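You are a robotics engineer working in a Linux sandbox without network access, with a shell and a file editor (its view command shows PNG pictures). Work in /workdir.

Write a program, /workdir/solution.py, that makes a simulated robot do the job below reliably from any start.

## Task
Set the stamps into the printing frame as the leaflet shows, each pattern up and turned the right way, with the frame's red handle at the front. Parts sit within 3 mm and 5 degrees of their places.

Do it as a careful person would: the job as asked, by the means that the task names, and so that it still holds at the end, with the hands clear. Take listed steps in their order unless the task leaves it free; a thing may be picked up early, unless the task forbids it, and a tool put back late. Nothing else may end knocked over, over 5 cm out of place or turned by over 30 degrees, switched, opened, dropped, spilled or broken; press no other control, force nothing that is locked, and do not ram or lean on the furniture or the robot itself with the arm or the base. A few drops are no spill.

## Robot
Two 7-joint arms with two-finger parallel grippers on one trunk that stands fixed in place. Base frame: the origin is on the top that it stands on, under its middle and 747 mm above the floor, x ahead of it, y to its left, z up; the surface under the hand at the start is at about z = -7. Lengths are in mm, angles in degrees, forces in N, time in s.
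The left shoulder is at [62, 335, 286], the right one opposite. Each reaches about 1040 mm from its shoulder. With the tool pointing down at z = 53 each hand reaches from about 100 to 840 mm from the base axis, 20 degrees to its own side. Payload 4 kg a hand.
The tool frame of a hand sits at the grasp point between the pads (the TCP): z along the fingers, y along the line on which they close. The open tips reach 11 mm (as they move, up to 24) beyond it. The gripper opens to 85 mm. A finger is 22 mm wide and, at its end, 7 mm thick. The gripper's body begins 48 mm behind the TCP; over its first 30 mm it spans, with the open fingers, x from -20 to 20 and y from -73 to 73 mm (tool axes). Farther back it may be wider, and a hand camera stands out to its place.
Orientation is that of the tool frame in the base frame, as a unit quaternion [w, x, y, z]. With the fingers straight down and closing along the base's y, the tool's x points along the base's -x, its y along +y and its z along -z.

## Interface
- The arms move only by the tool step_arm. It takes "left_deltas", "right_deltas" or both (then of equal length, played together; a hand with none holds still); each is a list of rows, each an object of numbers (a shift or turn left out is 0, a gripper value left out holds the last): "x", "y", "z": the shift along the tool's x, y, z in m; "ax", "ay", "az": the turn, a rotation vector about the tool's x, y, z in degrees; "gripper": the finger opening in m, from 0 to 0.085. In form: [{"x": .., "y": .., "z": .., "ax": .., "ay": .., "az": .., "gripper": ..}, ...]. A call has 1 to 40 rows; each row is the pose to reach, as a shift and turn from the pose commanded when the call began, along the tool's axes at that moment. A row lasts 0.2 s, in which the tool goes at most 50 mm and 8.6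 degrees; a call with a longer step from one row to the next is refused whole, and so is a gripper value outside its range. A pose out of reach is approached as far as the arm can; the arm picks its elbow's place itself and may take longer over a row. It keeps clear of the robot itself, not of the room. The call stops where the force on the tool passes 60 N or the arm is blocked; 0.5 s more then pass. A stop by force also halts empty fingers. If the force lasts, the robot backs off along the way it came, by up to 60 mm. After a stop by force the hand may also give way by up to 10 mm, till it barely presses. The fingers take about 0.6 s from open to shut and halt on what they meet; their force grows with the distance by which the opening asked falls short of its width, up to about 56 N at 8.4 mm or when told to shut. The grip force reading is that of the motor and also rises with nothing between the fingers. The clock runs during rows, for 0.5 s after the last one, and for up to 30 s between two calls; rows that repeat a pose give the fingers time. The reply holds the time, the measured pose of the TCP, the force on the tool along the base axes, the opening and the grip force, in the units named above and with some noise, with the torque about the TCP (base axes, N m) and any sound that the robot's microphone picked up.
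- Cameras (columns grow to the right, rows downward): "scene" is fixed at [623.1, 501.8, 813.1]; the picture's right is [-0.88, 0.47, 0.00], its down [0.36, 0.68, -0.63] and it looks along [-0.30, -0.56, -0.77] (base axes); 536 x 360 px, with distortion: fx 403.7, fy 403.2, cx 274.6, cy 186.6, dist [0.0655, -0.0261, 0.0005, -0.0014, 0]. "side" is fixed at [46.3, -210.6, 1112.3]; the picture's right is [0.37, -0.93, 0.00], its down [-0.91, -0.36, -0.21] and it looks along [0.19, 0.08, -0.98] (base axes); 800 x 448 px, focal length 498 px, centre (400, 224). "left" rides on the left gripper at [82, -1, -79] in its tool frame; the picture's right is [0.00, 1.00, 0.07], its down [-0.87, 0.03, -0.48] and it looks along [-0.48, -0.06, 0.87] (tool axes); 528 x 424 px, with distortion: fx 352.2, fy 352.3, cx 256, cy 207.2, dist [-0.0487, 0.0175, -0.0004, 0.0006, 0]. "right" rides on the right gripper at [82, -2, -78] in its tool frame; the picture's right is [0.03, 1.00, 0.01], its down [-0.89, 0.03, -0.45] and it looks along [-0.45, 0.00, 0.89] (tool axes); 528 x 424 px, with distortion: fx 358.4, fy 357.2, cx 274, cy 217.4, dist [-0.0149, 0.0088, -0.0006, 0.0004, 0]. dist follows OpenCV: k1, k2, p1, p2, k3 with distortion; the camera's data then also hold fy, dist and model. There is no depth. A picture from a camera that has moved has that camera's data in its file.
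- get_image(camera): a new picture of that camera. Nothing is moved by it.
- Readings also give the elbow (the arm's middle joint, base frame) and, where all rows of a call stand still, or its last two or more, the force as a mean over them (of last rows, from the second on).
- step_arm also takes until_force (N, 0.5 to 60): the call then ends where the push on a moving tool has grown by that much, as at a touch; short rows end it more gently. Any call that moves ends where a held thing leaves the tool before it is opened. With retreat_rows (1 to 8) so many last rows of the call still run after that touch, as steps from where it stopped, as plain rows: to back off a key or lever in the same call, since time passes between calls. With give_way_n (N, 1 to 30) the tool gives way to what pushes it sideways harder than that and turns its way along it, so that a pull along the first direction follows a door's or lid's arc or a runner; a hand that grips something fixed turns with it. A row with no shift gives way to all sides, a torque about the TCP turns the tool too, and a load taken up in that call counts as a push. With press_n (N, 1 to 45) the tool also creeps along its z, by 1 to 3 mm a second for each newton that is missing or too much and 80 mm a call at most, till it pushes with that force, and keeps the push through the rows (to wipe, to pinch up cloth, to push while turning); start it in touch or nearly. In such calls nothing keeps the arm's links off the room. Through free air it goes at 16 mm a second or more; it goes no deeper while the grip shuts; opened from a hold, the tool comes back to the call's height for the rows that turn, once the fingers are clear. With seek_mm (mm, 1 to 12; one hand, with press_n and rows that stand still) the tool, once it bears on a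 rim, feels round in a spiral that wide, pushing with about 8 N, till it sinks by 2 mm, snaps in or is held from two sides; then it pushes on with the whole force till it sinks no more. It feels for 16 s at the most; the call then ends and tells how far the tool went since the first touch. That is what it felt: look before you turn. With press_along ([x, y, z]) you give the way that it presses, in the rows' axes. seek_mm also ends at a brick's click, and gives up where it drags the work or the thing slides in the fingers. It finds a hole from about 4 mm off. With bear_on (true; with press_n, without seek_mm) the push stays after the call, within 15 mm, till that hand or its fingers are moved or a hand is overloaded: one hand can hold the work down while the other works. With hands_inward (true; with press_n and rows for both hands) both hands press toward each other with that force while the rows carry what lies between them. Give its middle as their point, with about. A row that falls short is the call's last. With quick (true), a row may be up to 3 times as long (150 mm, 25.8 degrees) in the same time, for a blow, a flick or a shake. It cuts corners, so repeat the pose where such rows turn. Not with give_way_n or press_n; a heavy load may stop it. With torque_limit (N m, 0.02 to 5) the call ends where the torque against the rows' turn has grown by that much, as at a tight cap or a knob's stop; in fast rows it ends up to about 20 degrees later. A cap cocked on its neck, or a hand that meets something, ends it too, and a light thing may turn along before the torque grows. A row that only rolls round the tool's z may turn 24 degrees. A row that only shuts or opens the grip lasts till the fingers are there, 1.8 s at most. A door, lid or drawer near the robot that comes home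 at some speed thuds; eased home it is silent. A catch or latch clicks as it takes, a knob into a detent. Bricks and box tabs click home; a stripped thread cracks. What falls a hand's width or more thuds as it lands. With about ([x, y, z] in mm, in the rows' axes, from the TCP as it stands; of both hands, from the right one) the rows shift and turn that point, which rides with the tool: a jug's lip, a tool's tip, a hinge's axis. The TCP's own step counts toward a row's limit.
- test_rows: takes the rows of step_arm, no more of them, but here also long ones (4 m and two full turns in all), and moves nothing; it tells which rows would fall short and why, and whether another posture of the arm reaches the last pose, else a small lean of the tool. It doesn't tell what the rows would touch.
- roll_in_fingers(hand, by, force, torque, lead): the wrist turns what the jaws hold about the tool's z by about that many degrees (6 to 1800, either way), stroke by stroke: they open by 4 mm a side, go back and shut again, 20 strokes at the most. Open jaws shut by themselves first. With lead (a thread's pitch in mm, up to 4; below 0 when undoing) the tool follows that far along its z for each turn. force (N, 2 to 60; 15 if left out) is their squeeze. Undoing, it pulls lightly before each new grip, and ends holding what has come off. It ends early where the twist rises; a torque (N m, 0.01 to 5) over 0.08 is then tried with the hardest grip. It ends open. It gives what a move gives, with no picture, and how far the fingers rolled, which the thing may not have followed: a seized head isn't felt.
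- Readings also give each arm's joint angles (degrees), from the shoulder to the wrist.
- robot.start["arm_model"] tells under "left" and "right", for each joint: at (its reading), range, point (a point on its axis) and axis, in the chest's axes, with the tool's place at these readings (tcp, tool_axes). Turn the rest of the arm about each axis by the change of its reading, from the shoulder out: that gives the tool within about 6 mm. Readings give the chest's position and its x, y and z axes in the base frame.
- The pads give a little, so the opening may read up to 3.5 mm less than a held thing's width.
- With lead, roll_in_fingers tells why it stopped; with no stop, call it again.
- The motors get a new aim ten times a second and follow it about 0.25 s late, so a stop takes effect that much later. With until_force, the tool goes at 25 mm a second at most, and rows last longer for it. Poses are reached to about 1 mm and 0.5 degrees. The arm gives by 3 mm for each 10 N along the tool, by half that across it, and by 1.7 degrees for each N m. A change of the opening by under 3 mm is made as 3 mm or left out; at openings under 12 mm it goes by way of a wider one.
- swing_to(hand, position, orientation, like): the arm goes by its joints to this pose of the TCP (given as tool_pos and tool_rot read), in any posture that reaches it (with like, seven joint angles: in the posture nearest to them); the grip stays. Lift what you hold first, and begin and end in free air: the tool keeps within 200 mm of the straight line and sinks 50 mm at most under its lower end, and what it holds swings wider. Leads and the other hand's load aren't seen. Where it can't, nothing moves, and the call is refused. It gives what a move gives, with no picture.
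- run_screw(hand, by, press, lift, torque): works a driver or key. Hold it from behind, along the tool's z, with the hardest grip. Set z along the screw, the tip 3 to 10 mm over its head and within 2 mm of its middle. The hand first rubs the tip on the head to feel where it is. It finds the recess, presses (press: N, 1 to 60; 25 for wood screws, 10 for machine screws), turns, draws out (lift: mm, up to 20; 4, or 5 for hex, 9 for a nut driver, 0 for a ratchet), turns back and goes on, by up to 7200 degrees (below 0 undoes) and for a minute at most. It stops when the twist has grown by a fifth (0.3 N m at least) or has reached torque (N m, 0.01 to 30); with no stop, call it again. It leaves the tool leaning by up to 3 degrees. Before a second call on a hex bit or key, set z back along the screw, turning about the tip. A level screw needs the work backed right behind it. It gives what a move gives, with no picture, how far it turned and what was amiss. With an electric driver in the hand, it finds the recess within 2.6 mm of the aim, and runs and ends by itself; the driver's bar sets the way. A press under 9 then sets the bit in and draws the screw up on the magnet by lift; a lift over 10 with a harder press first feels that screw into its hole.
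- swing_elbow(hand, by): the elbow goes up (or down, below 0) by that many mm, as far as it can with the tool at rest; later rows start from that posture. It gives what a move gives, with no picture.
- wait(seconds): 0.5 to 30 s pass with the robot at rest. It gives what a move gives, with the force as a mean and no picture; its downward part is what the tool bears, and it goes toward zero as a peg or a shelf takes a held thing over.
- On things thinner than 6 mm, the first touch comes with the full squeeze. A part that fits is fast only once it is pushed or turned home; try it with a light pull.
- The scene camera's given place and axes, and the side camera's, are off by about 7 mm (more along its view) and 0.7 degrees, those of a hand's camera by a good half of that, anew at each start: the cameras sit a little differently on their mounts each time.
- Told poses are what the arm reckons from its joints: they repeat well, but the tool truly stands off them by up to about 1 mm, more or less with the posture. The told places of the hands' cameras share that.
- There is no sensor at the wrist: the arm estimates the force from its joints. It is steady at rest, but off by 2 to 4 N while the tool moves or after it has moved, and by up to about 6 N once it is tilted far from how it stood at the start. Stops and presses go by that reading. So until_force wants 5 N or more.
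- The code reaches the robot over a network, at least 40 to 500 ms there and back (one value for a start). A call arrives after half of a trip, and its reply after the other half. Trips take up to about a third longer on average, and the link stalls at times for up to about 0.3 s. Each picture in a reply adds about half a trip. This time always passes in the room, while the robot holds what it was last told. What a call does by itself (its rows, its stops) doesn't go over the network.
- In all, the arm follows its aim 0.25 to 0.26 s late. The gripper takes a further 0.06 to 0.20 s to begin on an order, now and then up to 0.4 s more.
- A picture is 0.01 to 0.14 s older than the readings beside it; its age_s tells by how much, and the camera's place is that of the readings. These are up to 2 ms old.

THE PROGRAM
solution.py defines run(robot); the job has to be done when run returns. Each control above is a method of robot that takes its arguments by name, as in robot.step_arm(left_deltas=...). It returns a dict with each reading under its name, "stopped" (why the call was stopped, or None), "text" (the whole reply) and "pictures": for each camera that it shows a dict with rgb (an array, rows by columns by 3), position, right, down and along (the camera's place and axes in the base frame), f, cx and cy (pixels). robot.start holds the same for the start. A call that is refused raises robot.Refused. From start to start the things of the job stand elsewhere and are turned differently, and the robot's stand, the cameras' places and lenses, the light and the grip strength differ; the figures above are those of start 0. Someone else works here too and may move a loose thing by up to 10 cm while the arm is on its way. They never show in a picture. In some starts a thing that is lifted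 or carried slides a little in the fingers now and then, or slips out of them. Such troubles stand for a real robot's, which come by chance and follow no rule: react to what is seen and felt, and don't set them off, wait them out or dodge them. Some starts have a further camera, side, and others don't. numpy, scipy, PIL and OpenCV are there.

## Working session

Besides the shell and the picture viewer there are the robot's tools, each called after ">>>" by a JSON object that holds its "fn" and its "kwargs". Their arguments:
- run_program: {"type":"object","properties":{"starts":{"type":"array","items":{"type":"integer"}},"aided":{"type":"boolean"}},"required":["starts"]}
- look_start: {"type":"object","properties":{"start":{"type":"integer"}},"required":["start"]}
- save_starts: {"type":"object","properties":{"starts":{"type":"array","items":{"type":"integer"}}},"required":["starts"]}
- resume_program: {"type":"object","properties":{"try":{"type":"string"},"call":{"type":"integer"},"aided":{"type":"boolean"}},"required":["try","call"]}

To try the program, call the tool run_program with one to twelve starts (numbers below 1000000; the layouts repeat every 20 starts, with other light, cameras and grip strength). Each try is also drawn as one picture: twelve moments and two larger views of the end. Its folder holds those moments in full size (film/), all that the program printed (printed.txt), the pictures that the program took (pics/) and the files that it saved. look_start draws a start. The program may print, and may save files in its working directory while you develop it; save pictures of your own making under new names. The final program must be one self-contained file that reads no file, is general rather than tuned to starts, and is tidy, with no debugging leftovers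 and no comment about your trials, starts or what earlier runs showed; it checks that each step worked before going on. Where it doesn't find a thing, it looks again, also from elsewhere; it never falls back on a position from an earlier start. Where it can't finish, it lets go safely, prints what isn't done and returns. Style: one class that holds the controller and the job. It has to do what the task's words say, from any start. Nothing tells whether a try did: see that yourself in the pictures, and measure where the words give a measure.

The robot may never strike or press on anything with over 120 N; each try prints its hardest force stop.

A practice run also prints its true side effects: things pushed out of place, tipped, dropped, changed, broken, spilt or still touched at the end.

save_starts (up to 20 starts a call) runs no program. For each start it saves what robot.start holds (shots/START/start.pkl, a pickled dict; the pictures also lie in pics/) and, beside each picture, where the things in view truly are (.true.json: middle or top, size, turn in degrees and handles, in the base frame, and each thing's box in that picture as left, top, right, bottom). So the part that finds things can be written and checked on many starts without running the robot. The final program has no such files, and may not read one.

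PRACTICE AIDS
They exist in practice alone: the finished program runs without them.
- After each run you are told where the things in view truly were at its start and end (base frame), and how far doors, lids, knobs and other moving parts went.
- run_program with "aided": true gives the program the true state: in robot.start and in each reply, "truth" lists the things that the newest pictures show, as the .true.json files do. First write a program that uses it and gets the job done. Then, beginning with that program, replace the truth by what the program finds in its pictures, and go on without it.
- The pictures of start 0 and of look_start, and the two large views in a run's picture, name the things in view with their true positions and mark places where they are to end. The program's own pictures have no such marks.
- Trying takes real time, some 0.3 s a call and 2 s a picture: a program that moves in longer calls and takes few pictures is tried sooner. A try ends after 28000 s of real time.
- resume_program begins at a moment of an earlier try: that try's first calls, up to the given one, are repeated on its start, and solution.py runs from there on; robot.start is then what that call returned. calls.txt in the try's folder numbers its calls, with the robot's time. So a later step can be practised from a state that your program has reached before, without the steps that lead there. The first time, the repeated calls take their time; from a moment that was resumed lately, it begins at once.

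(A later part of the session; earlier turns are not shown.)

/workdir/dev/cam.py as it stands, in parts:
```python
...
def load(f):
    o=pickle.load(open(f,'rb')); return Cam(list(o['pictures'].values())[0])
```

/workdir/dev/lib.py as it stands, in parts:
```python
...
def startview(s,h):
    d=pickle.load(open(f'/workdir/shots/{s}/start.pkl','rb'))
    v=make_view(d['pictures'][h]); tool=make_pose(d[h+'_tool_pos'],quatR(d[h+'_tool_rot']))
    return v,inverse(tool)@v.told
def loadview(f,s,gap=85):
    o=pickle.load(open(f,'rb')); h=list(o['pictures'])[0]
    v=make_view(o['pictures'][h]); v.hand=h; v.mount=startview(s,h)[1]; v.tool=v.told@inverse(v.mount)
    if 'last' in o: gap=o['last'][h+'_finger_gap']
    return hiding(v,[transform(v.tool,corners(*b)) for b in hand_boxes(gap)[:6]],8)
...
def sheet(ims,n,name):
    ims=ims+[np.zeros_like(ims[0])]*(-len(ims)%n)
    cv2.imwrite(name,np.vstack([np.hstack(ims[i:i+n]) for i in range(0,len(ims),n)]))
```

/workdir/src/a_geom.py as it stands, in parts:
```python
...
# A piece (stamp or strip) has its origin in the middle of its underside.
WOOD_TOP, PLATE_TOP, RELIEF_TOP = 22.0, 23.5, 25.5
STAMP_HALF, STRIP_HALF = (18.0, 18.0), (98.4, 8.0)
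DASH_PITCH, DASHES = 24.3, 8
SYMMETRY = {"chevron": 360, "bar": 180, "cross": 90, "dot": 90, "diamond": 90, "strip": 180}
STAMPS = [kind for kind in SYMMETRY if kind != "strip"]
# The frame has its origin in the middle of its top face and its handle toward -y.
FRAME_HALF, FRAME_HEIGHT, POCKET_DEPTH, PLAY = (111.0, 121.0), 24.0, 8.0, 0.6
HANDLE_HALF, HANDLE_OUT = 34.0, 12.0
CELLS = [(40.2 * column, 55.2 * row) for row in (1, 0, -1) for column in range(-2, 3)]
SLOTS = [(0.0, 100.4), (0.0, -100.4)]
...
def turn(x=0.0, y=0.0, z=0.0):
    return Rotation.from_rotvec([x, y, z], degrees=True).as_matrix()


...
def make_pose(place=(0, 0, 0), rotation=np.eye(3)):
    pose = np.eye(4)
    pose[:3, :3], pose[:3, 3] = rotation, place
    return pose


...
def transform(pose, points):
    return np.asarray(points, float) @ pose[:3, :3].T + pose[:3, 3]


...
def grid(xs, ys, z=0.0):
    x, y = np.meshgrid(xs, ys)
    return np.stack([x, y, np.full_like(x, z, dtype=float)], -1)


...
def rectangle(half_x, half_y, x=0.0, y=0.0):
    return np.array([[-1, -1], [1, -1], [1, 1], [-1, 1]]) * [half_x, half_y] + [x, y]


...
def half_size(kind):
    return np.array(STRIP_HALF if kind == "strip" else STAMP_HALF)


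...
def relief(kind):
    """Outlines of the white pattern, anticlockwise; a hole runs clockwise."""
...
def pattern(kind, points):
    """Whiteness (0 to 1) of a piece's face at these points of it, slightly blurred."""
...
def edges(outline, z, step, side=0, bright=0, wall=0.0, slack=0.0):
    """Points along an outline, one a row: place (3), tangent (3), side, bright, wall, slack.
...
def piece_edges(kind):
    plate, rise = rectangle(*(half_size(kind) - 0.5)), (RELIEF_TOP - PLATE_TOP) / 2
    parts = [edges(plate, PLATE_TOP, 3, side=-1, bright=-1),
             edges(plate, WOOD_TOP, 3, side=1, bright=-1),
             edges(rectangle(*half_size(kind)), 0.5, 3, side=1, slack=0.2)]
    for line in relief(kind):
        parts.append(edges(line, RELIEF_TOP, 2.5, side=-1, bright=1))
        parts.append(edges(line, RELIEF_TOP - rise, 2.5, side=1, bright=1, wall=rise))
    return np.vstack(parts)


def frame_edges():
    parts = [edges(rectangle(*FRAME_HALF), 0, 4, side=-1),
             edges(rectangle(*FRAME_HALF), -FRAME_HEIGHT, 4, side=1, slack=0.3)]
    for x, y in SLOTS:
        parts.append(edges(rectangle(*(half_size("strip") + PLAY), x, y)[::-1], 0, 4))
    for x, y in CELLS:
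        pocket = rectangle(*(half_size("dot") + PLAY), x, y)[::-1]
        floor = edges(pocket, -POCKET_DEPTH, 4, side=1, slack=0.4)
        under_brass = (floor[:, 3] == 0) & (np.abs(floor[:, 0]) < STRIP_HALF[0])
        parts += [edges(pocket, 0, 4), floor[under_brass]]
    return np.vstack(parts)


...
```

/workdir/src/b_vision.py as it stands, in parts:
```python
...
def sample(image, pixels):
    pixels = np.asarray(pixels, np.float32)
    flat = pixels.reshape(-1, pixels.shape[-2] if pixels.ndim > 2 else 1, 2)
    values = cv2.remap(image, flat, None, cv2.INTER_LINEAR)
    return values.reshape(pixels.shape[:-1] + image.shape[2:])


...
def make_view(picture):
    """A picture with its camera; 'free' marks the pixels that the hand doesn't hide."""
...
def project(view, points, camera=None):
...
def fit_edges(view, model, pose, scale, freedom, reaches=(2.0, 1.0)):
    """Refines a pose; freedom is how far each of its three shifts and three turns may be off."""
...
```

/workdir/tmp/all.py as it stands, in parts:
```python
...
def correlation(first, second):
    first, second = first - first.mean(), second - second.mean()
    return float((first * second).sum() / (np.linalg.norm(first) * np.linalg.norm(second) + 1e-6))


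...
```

```bash
cd /workdir; python3 - <<'E'
p='src/a_geom.py'; s=open(p).read()
s=s.replace("22.0, 23.5, 25.5","21.5, 23.5, 25.7").replace("(98.4, 8.0)","(98.0, 8.0)")
s=s.replace("""    plate, rise = rectangle(*(half_size(kind) - 0.5)), (RELIEF_TOP - PLATE_TOP) / 2
""","""    plate = rectangle(*(half_size(kind) - 0.5))
""").replace("0.5, 3, side=1, slack=0.2","1.0, 3, side=1, slack=0.2").replace("edges(line, RELIEF_TOP - rise, 2.5, side=1, bright=1, wall=rise)","edges(line, RELIEF_TOP, 2.5, side=1, bright=1, wall=1.5)")
s=s.replace("rectangle(*(half_size(\"strip\") + PLAY), x, y)","rectangle(*SLOT_HALF, x, y)").replace("rectangle(*(half_size(\"dot\") + PLAY), x, y)","rectangle(*CELL_HALF, x, y)")
s=s.replace("FRAME_HALF, FRAME_HEIGHT, POCKET_DEPTH, PLAY = (111.0, 121.0), 24.0, 8.0, 0.6","FRAME_HALF, FRAME_HEIGHT, POCKET_DEPTH = (111.1, 121.1), 24.0, 8.0\nCELL_HALF, SLOT_HALF = (18.55, 18.55), (98.9, 8.55)")
open(p,'w').write(s)
E
cat >> src/b_vision.py <<'E'
# ---------------------------------------------------------------- the leaflet

def dark_quadrangles(view):
    """Corner pixels, anticlockwise as seen, of the large dark four-sided patches."""
    for level in np.linspace(*np.percentile(view.grey[view.free > 0], [8, 92]), 9)[1:-1]:
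        dark = cv2.morphologyEx((view.free * (view.grey < level)).astype(np.uint8), cv2.MORPH_OPEN, np.ones((3, 3)))
        for contour in cv2.findContours(dark, cv2.RETR_LIST, cv2.CHAIN_APPROX_NONE)[0]:
            area = cv2.contourArea(contour)
            if area > 4000:
                outline = cv2.approxPolyDP(contour, 0.12 * np.sqrt(area), True)
                if len(outline) == 4 and cv2.isContourConvex(outline):
                    yield outline[:, 0].astype(np.float32)


def read_panel(view, quadrangle):
    """Reads a quadrangle as the filled frame seen from above, if it is one with its handle at the first side."""
    warp = cv2.getPerspectiveTransform(rectangle(*FRAME_HALF).astype(np.float32), quadrangle)
    grey = np.sqrt(view.grey)

    def pixels(points):
        return cv2.perspectiveTransform(np.ascontiguousarray(points[..., :2]), warp)

    def match(kind, yaw, place, play=4):
        x, y = half_size(kind).astype(int) - 3
        area = grid(np.arange(-x - play, x + play + 1), np.arange(-y - play, y + play + 1))
        template = pattern(kind, area[play:-play, play:-play] @ turn(z=yaw))
        picture = sample(grey, pixels(area + [*place, 0]))
        return cv2.matchTemplate(picture, cv2.GaussianBlur(template, None, 1), cv2.TM_CCOEFF_NORMED).max(), kind, yaw

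    handle, wood = (np.median(sample(view.red, pixels(grid(np.linspace(-25, 25, 11), [y - 2, y, y + 2]))))
                    for y in (-FRAME_HALF[1] - 6, -FRAME_HALF[1] + 6))
    if handle < wood + 0.1 or min(match("strip", 0, place)[0] for place in SLOTS) < 0.55:
        return None
    ranked = [sorted(match(kind, yaw, place) for kind in STAMPS for yaw in range(0, SYMMETRY[kind], 90))
              for place in CELLS]
    if any(cell[-1][0] < max(0.62, cell[-2][0] + 0.1) for cell in ranked):
        return None
    return Record(design=[cell[-1][1:] for cell in ranked] + [("strip", 0)] * len(SLOTS), quadrangle=quadrangle,
                  score=np.mean([cell[-1][0] for cell in ranked]))


def read_leaflet(view):
    """The kind and turn for each pocket, and the pose that the panel would have if drawn at full size."""
    panels = [read_panel(view, np.roll(quadrangle, start, axis=0))
              for quadrangle in dark_quadrangles(view) for start in range(4)]
    panel = max(filter(None, panels), key=lambda panel: panel.score, default=None)
    if panel:
        lens = np.array([[view.focal[0], 0, view.centre[0]], [0, view.focal[1], view.centre[1]], [0, 0, 1]])
        outline = np.c_[rectangle(*FRAME_HALF), np.zeros(4)]
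        _, rotation, place = cv2.solvePnP(outline, panel.quadrangle, lens, view.dist, flags=cv2.SOLVEPNP_SQPNP)
        pose = view.camera @ make_pose(place.ravel(), turn(*np.degrees(rotation.ravel())))
        model = [edges(line @ turn(z=yaw)[:2, :2].T + place, 0, 4, bright=1)
                 for (kind, yaw), place in zip(panel.design, CELLS + SLOTS) for line in relief(kind)]
        panel.pose = fit_edges(view, np.vstack(model + [edges(outline[:, :2], 0, 4)]), pose, 1,
                               (30, 30, 30, 10, 10, 5), (3, 2, 1)).pose
    return panel


E
cat > dev/t8.py <<'E'
from lib import *
(c1,_),(c2,_)=pickle.load(open('tmp/fits.pkl','rb'))
R=[]
for f,s,c in [(f'runs/003_start0/a{i}.pkl',0,c2) for i in range(2,7)]+[('runs/006_start0/a06.pkl',0,c2),(None,0,c2),('runs/005_start17/a06.pkl',17,c1)]:
    if f: v=loadview(f,s)
    else: v=startview(0,'right')[0];v.hand='right'
    v.camera=v.told@c.mounts[v.hand]
    t=time.time();p=read_leaflet(v); print(f,round(time.time()-t,2))
    if p:
        print(p.score,p.design,'\n',p.pose[:3].T,v.camera[:3,3]); R.append((v,p))
(v,p),(v2,p2)=R[:2]
a,b=v.camera[:3,3],v2.camera[:3,3]
k=np.linalg.lstsq(np.c_[p.pose[:3,3]-a,b-p2.pose[:3,3]],b-a,rcond=None)[0];print(k*100)
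P=p.pose.copy();P[:3,3]=a+(P[:3,3]-a)*k[0];print(P[:3,3])
ims=[]
vl=startview(0,'left')[0]; vl.camera=vl.told@c2.mounts['left']
d=pickle.load(open('shots/0/start.pkl','rb'))
for w in (v,v2,vl,make_view(d['pictures']['scene'])):
    im=sample(w.rgb,project(w,transform(P,grid(np.arange(-400,120,.6),np.arange(320,-110,-.6)))))[:,:,::-1].astype(np.uint8).copy()
    for x in range(-400,120,20): cv2.line(im,(int((x+400)/.6),717),(int((x+400)/.6),690 if x%100 else 0),(255,0,0),1)
    for y in range(-100,320,20): cv2.line(im,(0,int((320-y)/.6)),(20 if y%100 else 900,int((320-y)/.6)),(255,0,0),1)
    ims.append(im)
sheet(ims,2,'tmp/a.png')
E
python3 dev/t8.py
```

```text
runs/003_start0/a2.pkl 0.03
runs/003_start0/a3.pkl 0.01
runs/003_start0/a4.pkl 0.04
runs/003_start0/a5.pkl 1.11
0.9840726 [('chevron', 0), ('chevron', 0), ('diamond', 0), ('chevron', 180), ('chevron', 180), ('cross', 0), ('bar', 0), ('dot', 0), ('bar', 0), ('cross', 0), ('bar', 90), ('chevron', 90), ('diamond', 0), ('chevron', 90), ('bar', 90), ('strip', 0), ('strip', 0)] 
 [[   0.05   -1.      0.  ]
 [   0.5     0.03    0.87]
 [  -0.87   -0.04    0.5 ]
 [ 787.7  -158.84 -235.93]] [ 414.85 -161.34  256.26]
runs/003_start0/a6.pkl 0.04
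runs/006_start0/a06.pkl 0.0
None 0.01
runs/005_start17/a06.pkl 0.05Traceback (most recent call last):
  File "/workdir/dev/t8.py", line 11, in <module>
    (v,p),(v2,p2)=R[:2]
    ^^^^^^^^^^^^^
ValueError: not enough values to unpack (expected 2, got 1)
```

View /workdir/tmp/a.png

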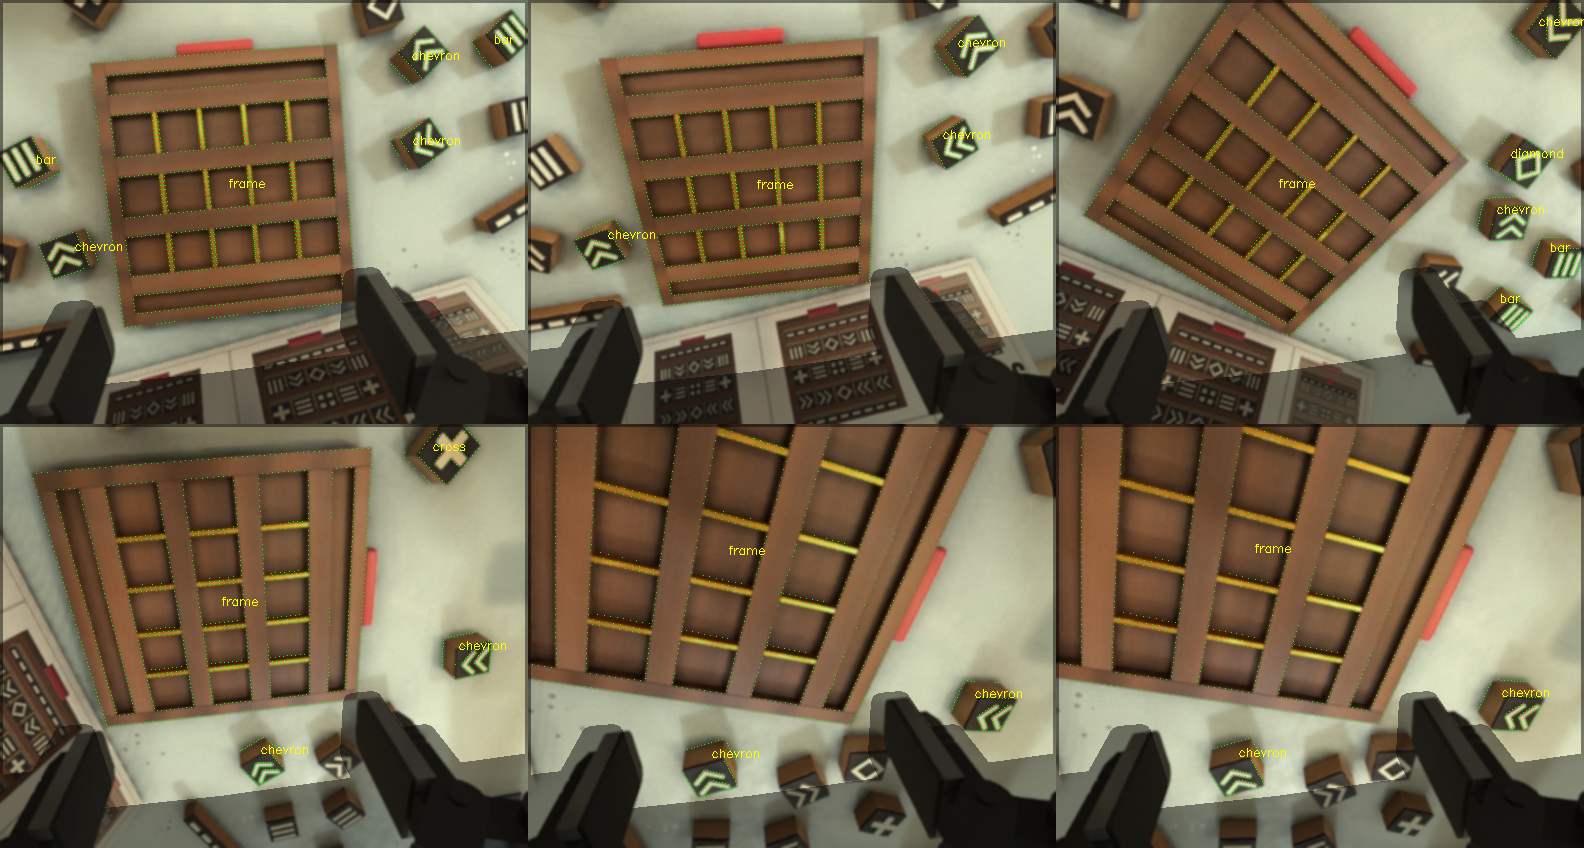

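```bash
cd /workdir; python3 - <<'E'
s=open('dev/t8.py').read()
s=s[:s.index('(v,p),(v2,p2)')]+'''
v,p=R[0]; a=v.camera[:3,3]
v2=loadview('runs/003_start0/a4.pkl',0); v2.camera=v2.told@c2.mounts['right']
G=grid(np.arange(-100,100,2.),np.arange(-110,60,2.)); X=transform(p.pose,G); ref=sample(v.grey,project(v,X))
ks=np.arange(.3,.55,.0005); sc=[correlation(ref,sample(v2.grey,project(v2,a+(X-a)*k))) for k in ks]; k=ks[np.argmax(sc)];print('k',k,max(sc))
P=p.pose.copy();P[:3,3]=a+(P[:3,3]-a)*k;print(P[:3,3],(P[2,3]-c2.table)/P[2,1],np.degrees(np.arcsin(P[2,1])))
'''+s[s.index('ims=[]'):].replace("v,v2,vl,make_view(d['pictures']['scene'])","v,vl,make_view(d['pictures']['side']),make_view(d['pictures']['scene'])")
open('dev/t8.py','w').write(s)
E
python3 dev/t8.py | tail -2
```

```text
k 0.4070000000000001 0.8986997604370117
[ 566.6  -160.32   55.94] 73.11934892163393 60.13796972099716
```

View /workdir/tmp/a.png

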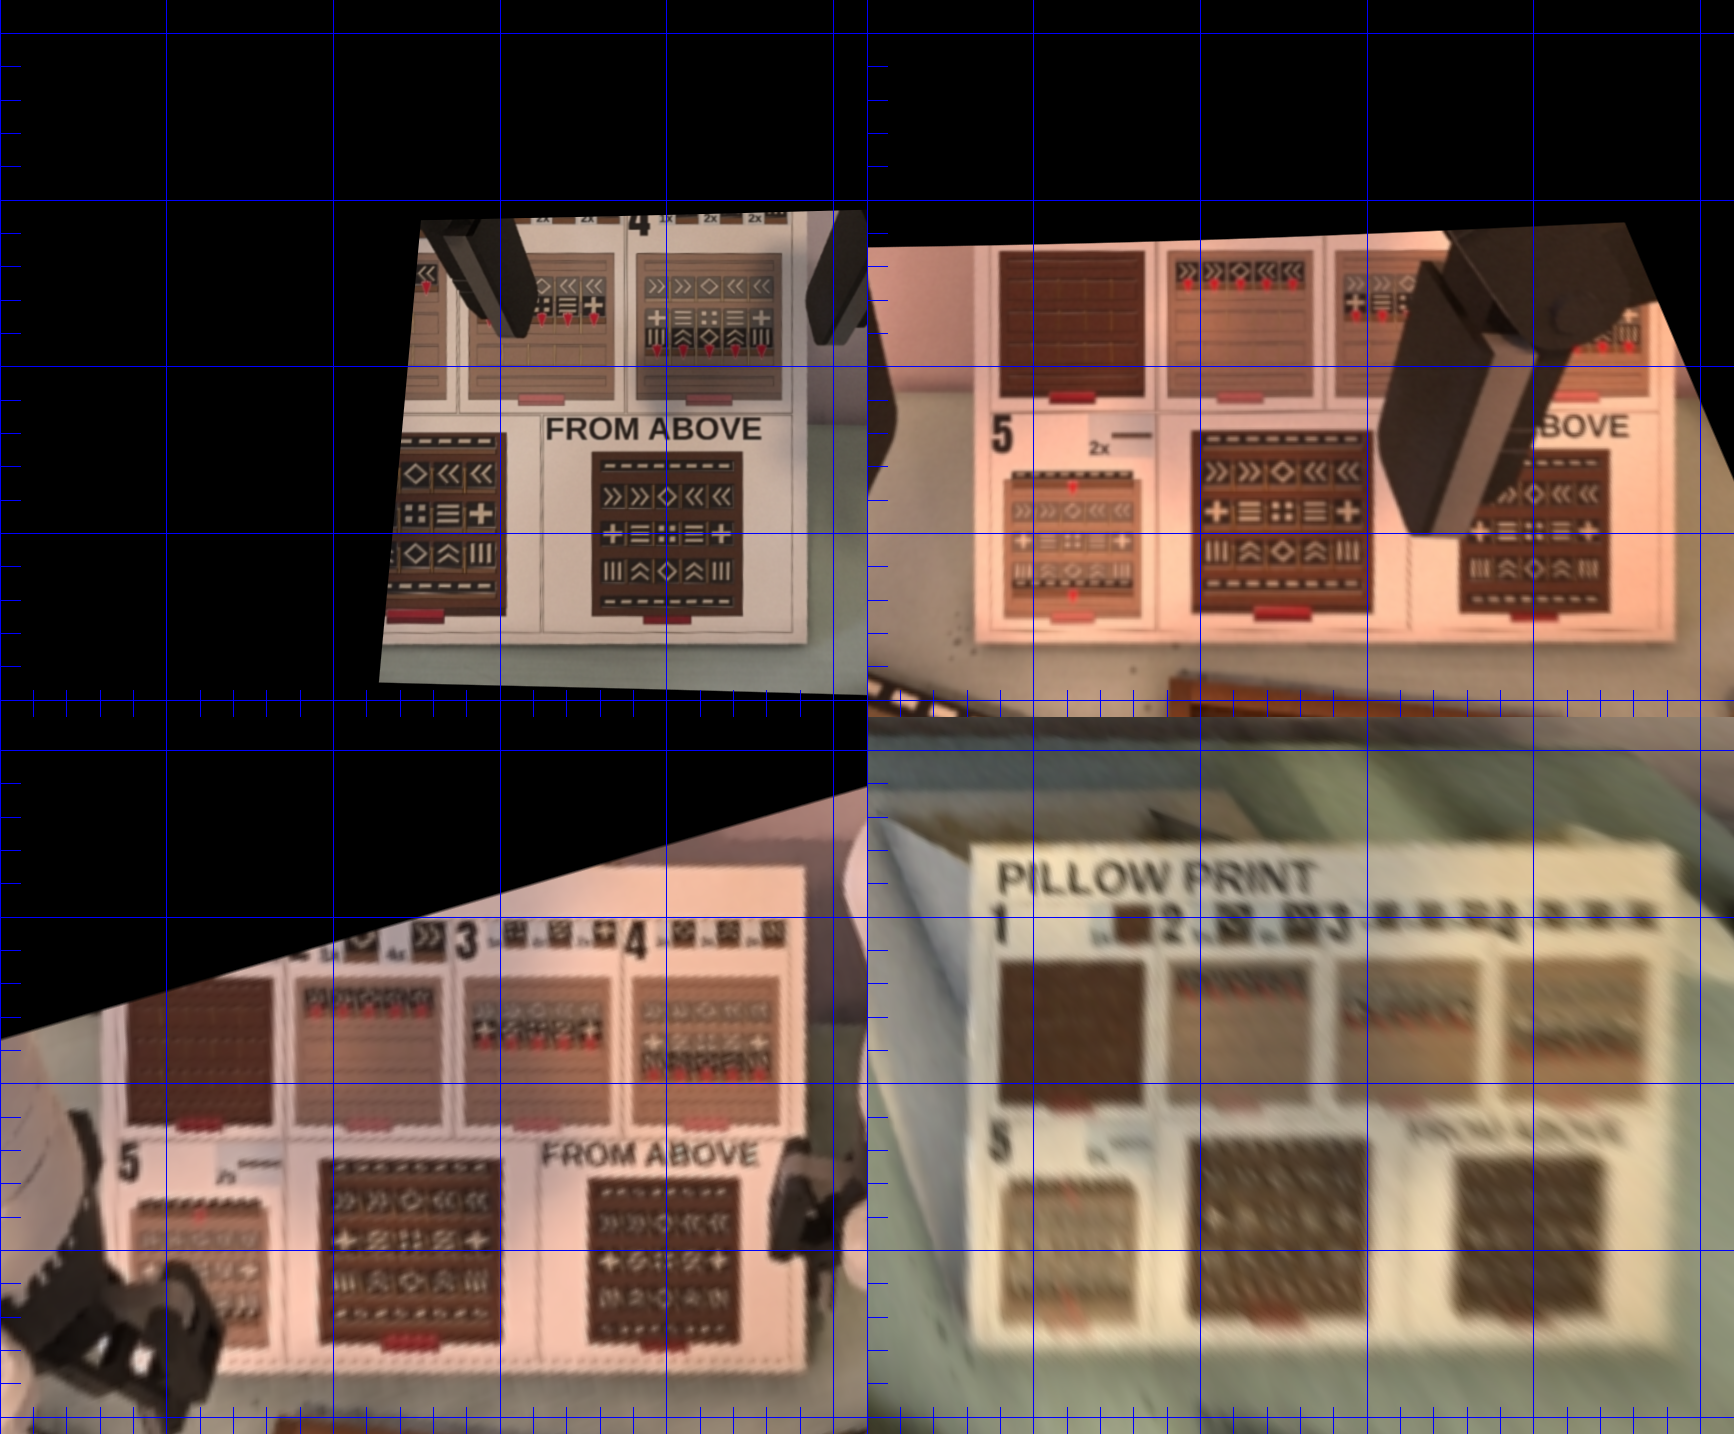

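```bash
cd /workdir && ls -la . src dev && cat src/a_geom.py
```

```text
.:
total 44
drwxr-xr-x  9 agent agent 4096 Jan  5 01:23 .
drwxr-xr-x 22 root  root  4096 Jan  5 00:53 ..
drwxr-xr-x  2 agent agent 4096 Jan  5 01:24 dev
-rw-r--r--  1 agent agent 1364 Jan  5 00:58 mont.py
drwxr-xr-x  2 agent agent 4096 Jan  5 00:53 pics
drwxr-xr-x  8 agent agent 4096 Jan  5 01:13 runs
drwxr-xr-x 32 agent agent 4096 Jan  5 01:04 shots
-rw-r--r--  1 agent agent 3771 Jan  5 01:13 solution.py
drwxr-xr-x  2 agent agent 4096 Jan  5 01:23 src
drwxr-xr-x  3 agent agent 4096 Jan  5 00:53 start0
drwxr-xr-x  2 agent agent 4096 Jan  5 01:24 tmp

dev:
total 52
drwxr-xr-x 2 agent agent 4096 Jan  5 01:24 .
drwxr-xr-x 9 agent agent 4096 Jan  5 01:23 ..
-rw-r--r-- 1 agent agent 1371 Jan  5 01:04 base.py
-rw-r--r-- 1 agent agent 1199 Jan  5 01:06 cam.py
-rw-r--r-- 1 agent agent 1520 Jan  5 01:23 lib.py
-rw-r--r-- 1 agent agent  431 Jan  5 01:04 t1.py
-rw-r--r-- 1 agent agent  585 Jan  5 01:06 t2.py
-rw-r--r-- 1 agent agent 1499 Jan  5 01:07 t3.py
-rw-r--r-- 1 agent agent  532 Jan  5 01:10 t4.py
-rw-r--r-- 1 agent agent  572 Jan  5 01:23 t5.py
-rw-r--r-- 1 agent agent 1707 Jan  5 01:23 t6.py
-rw-r--r-- 1 agent agent 1757 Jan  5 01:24 t7.py
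-rw-r--r-- 1 agent agent 1582 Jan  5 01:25 t8.py

src:
total 40
drwxr-xr-x 2 agent agent  4096 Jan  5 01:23 .
drwxr-xr-x 9 agent agent  4096 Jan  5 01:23 ..
-rw-r--r-- 1 agent agent  6982 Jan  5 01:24 a_geom.py
-rw-r--r-- 1 agent agent 21707 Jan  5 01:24 b_vision.py
"""Sets the stamps and border strips into the printing frame as the leaflet shows.

Lengths are in mm and angles in degrees. Poses are 4 x 4 matrices in the base frame.
The shapes below are proportions: their true size is measured in the pictures.
"""
import itertools
from types import SimpleNamespace as Record

import cv2
import numpy as np
from scipy import ndimage, optimize
from scipy.sparse.csgraph import connected_components
from scipy.spatial.transform import Rotation

HANDS = ("left", "right")
UP = np.array([0.0, 0.0, 1.0])
TOOL_DOWN = np.diag([-1.0, 1.0, -1.0])

# A piece (stamp or strip) has its origin in the middle of its underside.
WOOD_TOP, PLATE_TOP, RELIEF_TOP = 21.5, 23.5, 25.7
STAMP_HALF, STRIP_HALF = (18.0, 18.0), (98.0, 8.0)
DASH_PITCH, DASHES = 24.3, 8
SYMMETRY = {"chevron": 360, "bar": 180, "cross": 90, "dot": 90, "diamond": 90, "strip": 180}
STAMPS = [kind for kind in SYMMETRY if kind != "strip"]

# The frame has its origin in the middle of its top face and its handle toward -y.
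FRAME_HALF, FRAME_HEIGHT, POCKET_DEPTH = (111.1, 121.1), 24.0, 8.0
CELL_HALF, SLOT_HALF = (18.55, 18.55), (98.9, 8.55)
HANDLE_HALF, HANDLE_OUT = 34.0, 12.0
CELLS = [(40.2 * column, 55.2 * row) for row in (1, 0, -1) for column in range(-2, 3)]
SLOTS = [(0.0, 100.4), (0.0, -100.4)]


# ---------------------------------------------------------------- geometry

def turn(x=0.0, y=0.0, z=0.0):
    return Rotation.from_rotvec([x, y, z], degrees=True).as_matrix()


def turn_of(rotation):
    return Rotation.from_matrix(rotation[..., :3, :3]).as_rotvec(degrees=True)


def make_pose(place=(0, 0, 0), rotation=np.eye(3)):
    pose = np.eye(4)
    pose[:3, :3], pose[:3, 3] = rotation, place
    return pose


def inverse(pose):
    return make_pose(-pose[:3, :3].T @ pose[:3, 3], pose[:3, :3].T)


def shifted(pose, shift):
    return make_pose(shift) @ pose


def transform(pose, points):
    return np.asarray(points, float) @ pose[:3, :3].T + pose[:3, 3]


def heading(vector):
    return np.degrees(np.arctan2(vector[1], vector[0]))


def wrap(angle, period=360):
    return (angle + period / 2) % period - period / 2


def apart(first, second):
    """Level distance between two poses."""
    return np.linalg.norm(first[:2, 3] - second[:2, 3])


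def grid(xs, ys, z=0.0):
    x, y = np.meshgrid(xs, ys)
    return np.stack([x, y, np.full_like(x, z, dtype=float)], -1)


def corners(low, high):
    return np.array(list(itertools.product(*zip(low, high))), float)


def rectangle(half_x, half_y, x=0.0, y=0.0):
    return np.array([[-1, -1], [1, -1], [1, 1], [-1, 1]]) * [half_x, half_y] + [x, y]


# ---------------------------------------------------------------- shapes

def half_size(kind):
    return np.array(STRIP_HALF if kind == "strip" else STAMP_HALF)


def piece_box(kind):
    x, y = half_size(kind)
    return np.array([[-x, -y, 0.0], [x, y, RELIEF_TOP]])


def relief(kind):
    """Outlines of the white pattern, anticlockwise; a hole runs clockwise."""
    arrow = np.array([[0.8, 0], [-10.8, 13.7], [-13.8, 11.3], [-4.5, 0], [-13.8, -11.3], [-10.8, -13.7]])
    rhombus = np.array([[1.0, 0], [0, 1], [-1, 0], [0, -1]])
    arm = np.array([[3.6, -3.6], [14.1, -3.6], [14.1, 3.6]])
    return {
        "chevron": [arrow, arrow + [13.1, 0]],
        "bar": [rectangle(13.5, 2.4, 0, y) for y in (-10, 0, 10)],
        "cross": [np.vstack([arm @ turn(z=90 * i)[:2, :2].T for i in range(4)])],
        "dot": [rectangle(4.2, 4.2, x, y) for x in (-8, 8) for y in (-8, 8)],
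        "diamond": [15.3 * rhombus, 9.7 * rhombus[::-1]],
        "strip": [rectangle(7.7, 2.6, DASH_PITCH * (i - (DASHES - 1) / 2)) for i in range(DASHES)],
    }[kind]


def pattern(kind, points):
    """Whiteness (0 to 1) of a piece's face at these points of it, slightly blurred."""
    middle, zoom = np.array([440, 120]), 4
    canvas = np.zeros(2 * middle[::-1], np.uint8)
    cv2.fillPoly(canvas, [np.round(line * zoom + middle).astype(np.int32) for line in relief(kind)], 1)
    canvas = cv2.GaussianBlur(canvas.astype(np.float32), None, 0.8 * zoom)
    return sample(canvas, points[..., :2] * zoom + middle)


def edges(outline, z, step, side=0, bright=0, wall=0.0, slack=0.0):
    """Points along an outline, one a row: place (3), tangent (3), side, bright, wall, slack.

    side: 1 if the edge shows only where the wall under it faces the camera, -1 if only where it doesn't.
    bright: 1 if the inside is the brighter, -1 if the darker. wall, slack: doubt in its height and place.
    """
    rows = []
    for start, end in zip(outline, np.roll(outline, -1, axis=0)):
        length = np.linalg.norm(end - start)
        along = (end - start) / length
        count = max(1, round((length - 2) / step))
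        for distance in 1 + (np.arange(count) + 0.5) / count * (length - 2):
            rows.append([*(start + along * distance), z, *along, 0, side, bright, wall, slack])
    return np.array(rows)


def piece_edges(kind):
    plate = rectangle(*(half_size(kind) - 0.5))
    parts = [edges(plate, PLATE_TOP, 3, side=-1, bright=-1),
             edges(plate, WOOD_TOP, 3, side=1, bright=-1),
             edges(rectangle(*half_size(kind)), 1.0, 3, side=1, slack=0.2)]
    for line in relief(kind):
        parts.append(edges(line, RELIEF_TOP, 2.5, side=-1, bright=1))
        parts.append(edges(line, RELIEF_TOP, 2.5, side=1, bright=1, wall=1.5))
    return np.vstack(parts)


def frame_edges():
    parts = [edges(rectangle(*FRAME_HALF), 0, 4, side=-1),
             edges(rectangle(*FRAME_HALF), -FRAME_HEIGHT, 4, side=1, slack=0.3)]
    for x, y in SLOTS:
        parts.append(edges(rectangle(*SLOT_HALF, x, y)[::-1], 0, 4))
    for x, y in CELLS:
        pocket = rectangle(*CELL_HALF, x, y)[::-1]
        floor = edges(pocket, -POCKET_DEPTH, 4, side=1, slack=0.4)
        under_brass = (floor[:, 3] == 0) & (np.abs(floor[:, 0]) < STRIP_HALF[0])
        parts += [edges(pocket, 0, 4), floor[under_brass]]
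    return np.vstack(parts)


EDGES = {kind: piece_edges(kind) for kind in SYMMETRY}
FRAME_EDGES = frame_edges()


def tip_reach(gap):
    """How far the finger tips reach beyond the TCP at this opening."""
    return np.sqrt(57.15 ** 2 - (gap / 2 - 5.4) ** 2) - 32.8


def hand_boxes(gap):
    """Boxes (low corner, high corner) in the tool frame round the hand; the fingers come first."""
    tip, pad = tip_reach(gap), gap / 2
    boxes = []
    for low, high in (((-11, pad, tip - 18), (11, pad + 7.5, tip)),
                      ((-11, pad, tip - 40), (11, pad + 16, tip - 18)),
                      ((-17, pad, tip - 62), (17, pad + 33, tip - 40)),
                      ((-19, 0, -78), (19, max(60, pad + 31), -48))):
        boxes += [(low, high), ((low[0], -high[1], low[2]), (high[0], -low[1], high[2]))]
    return boxes + [((-38, -44, -135), (38, 44, -70)), ((-68, -25, -130), (-38, 25, -75)),
                    ((38, -24, -130), (110, 24, -70)), ((-42, -42, -350), (42, 42, -135)),
                    ((42, -48, -195), (90, 48, -135))]
```

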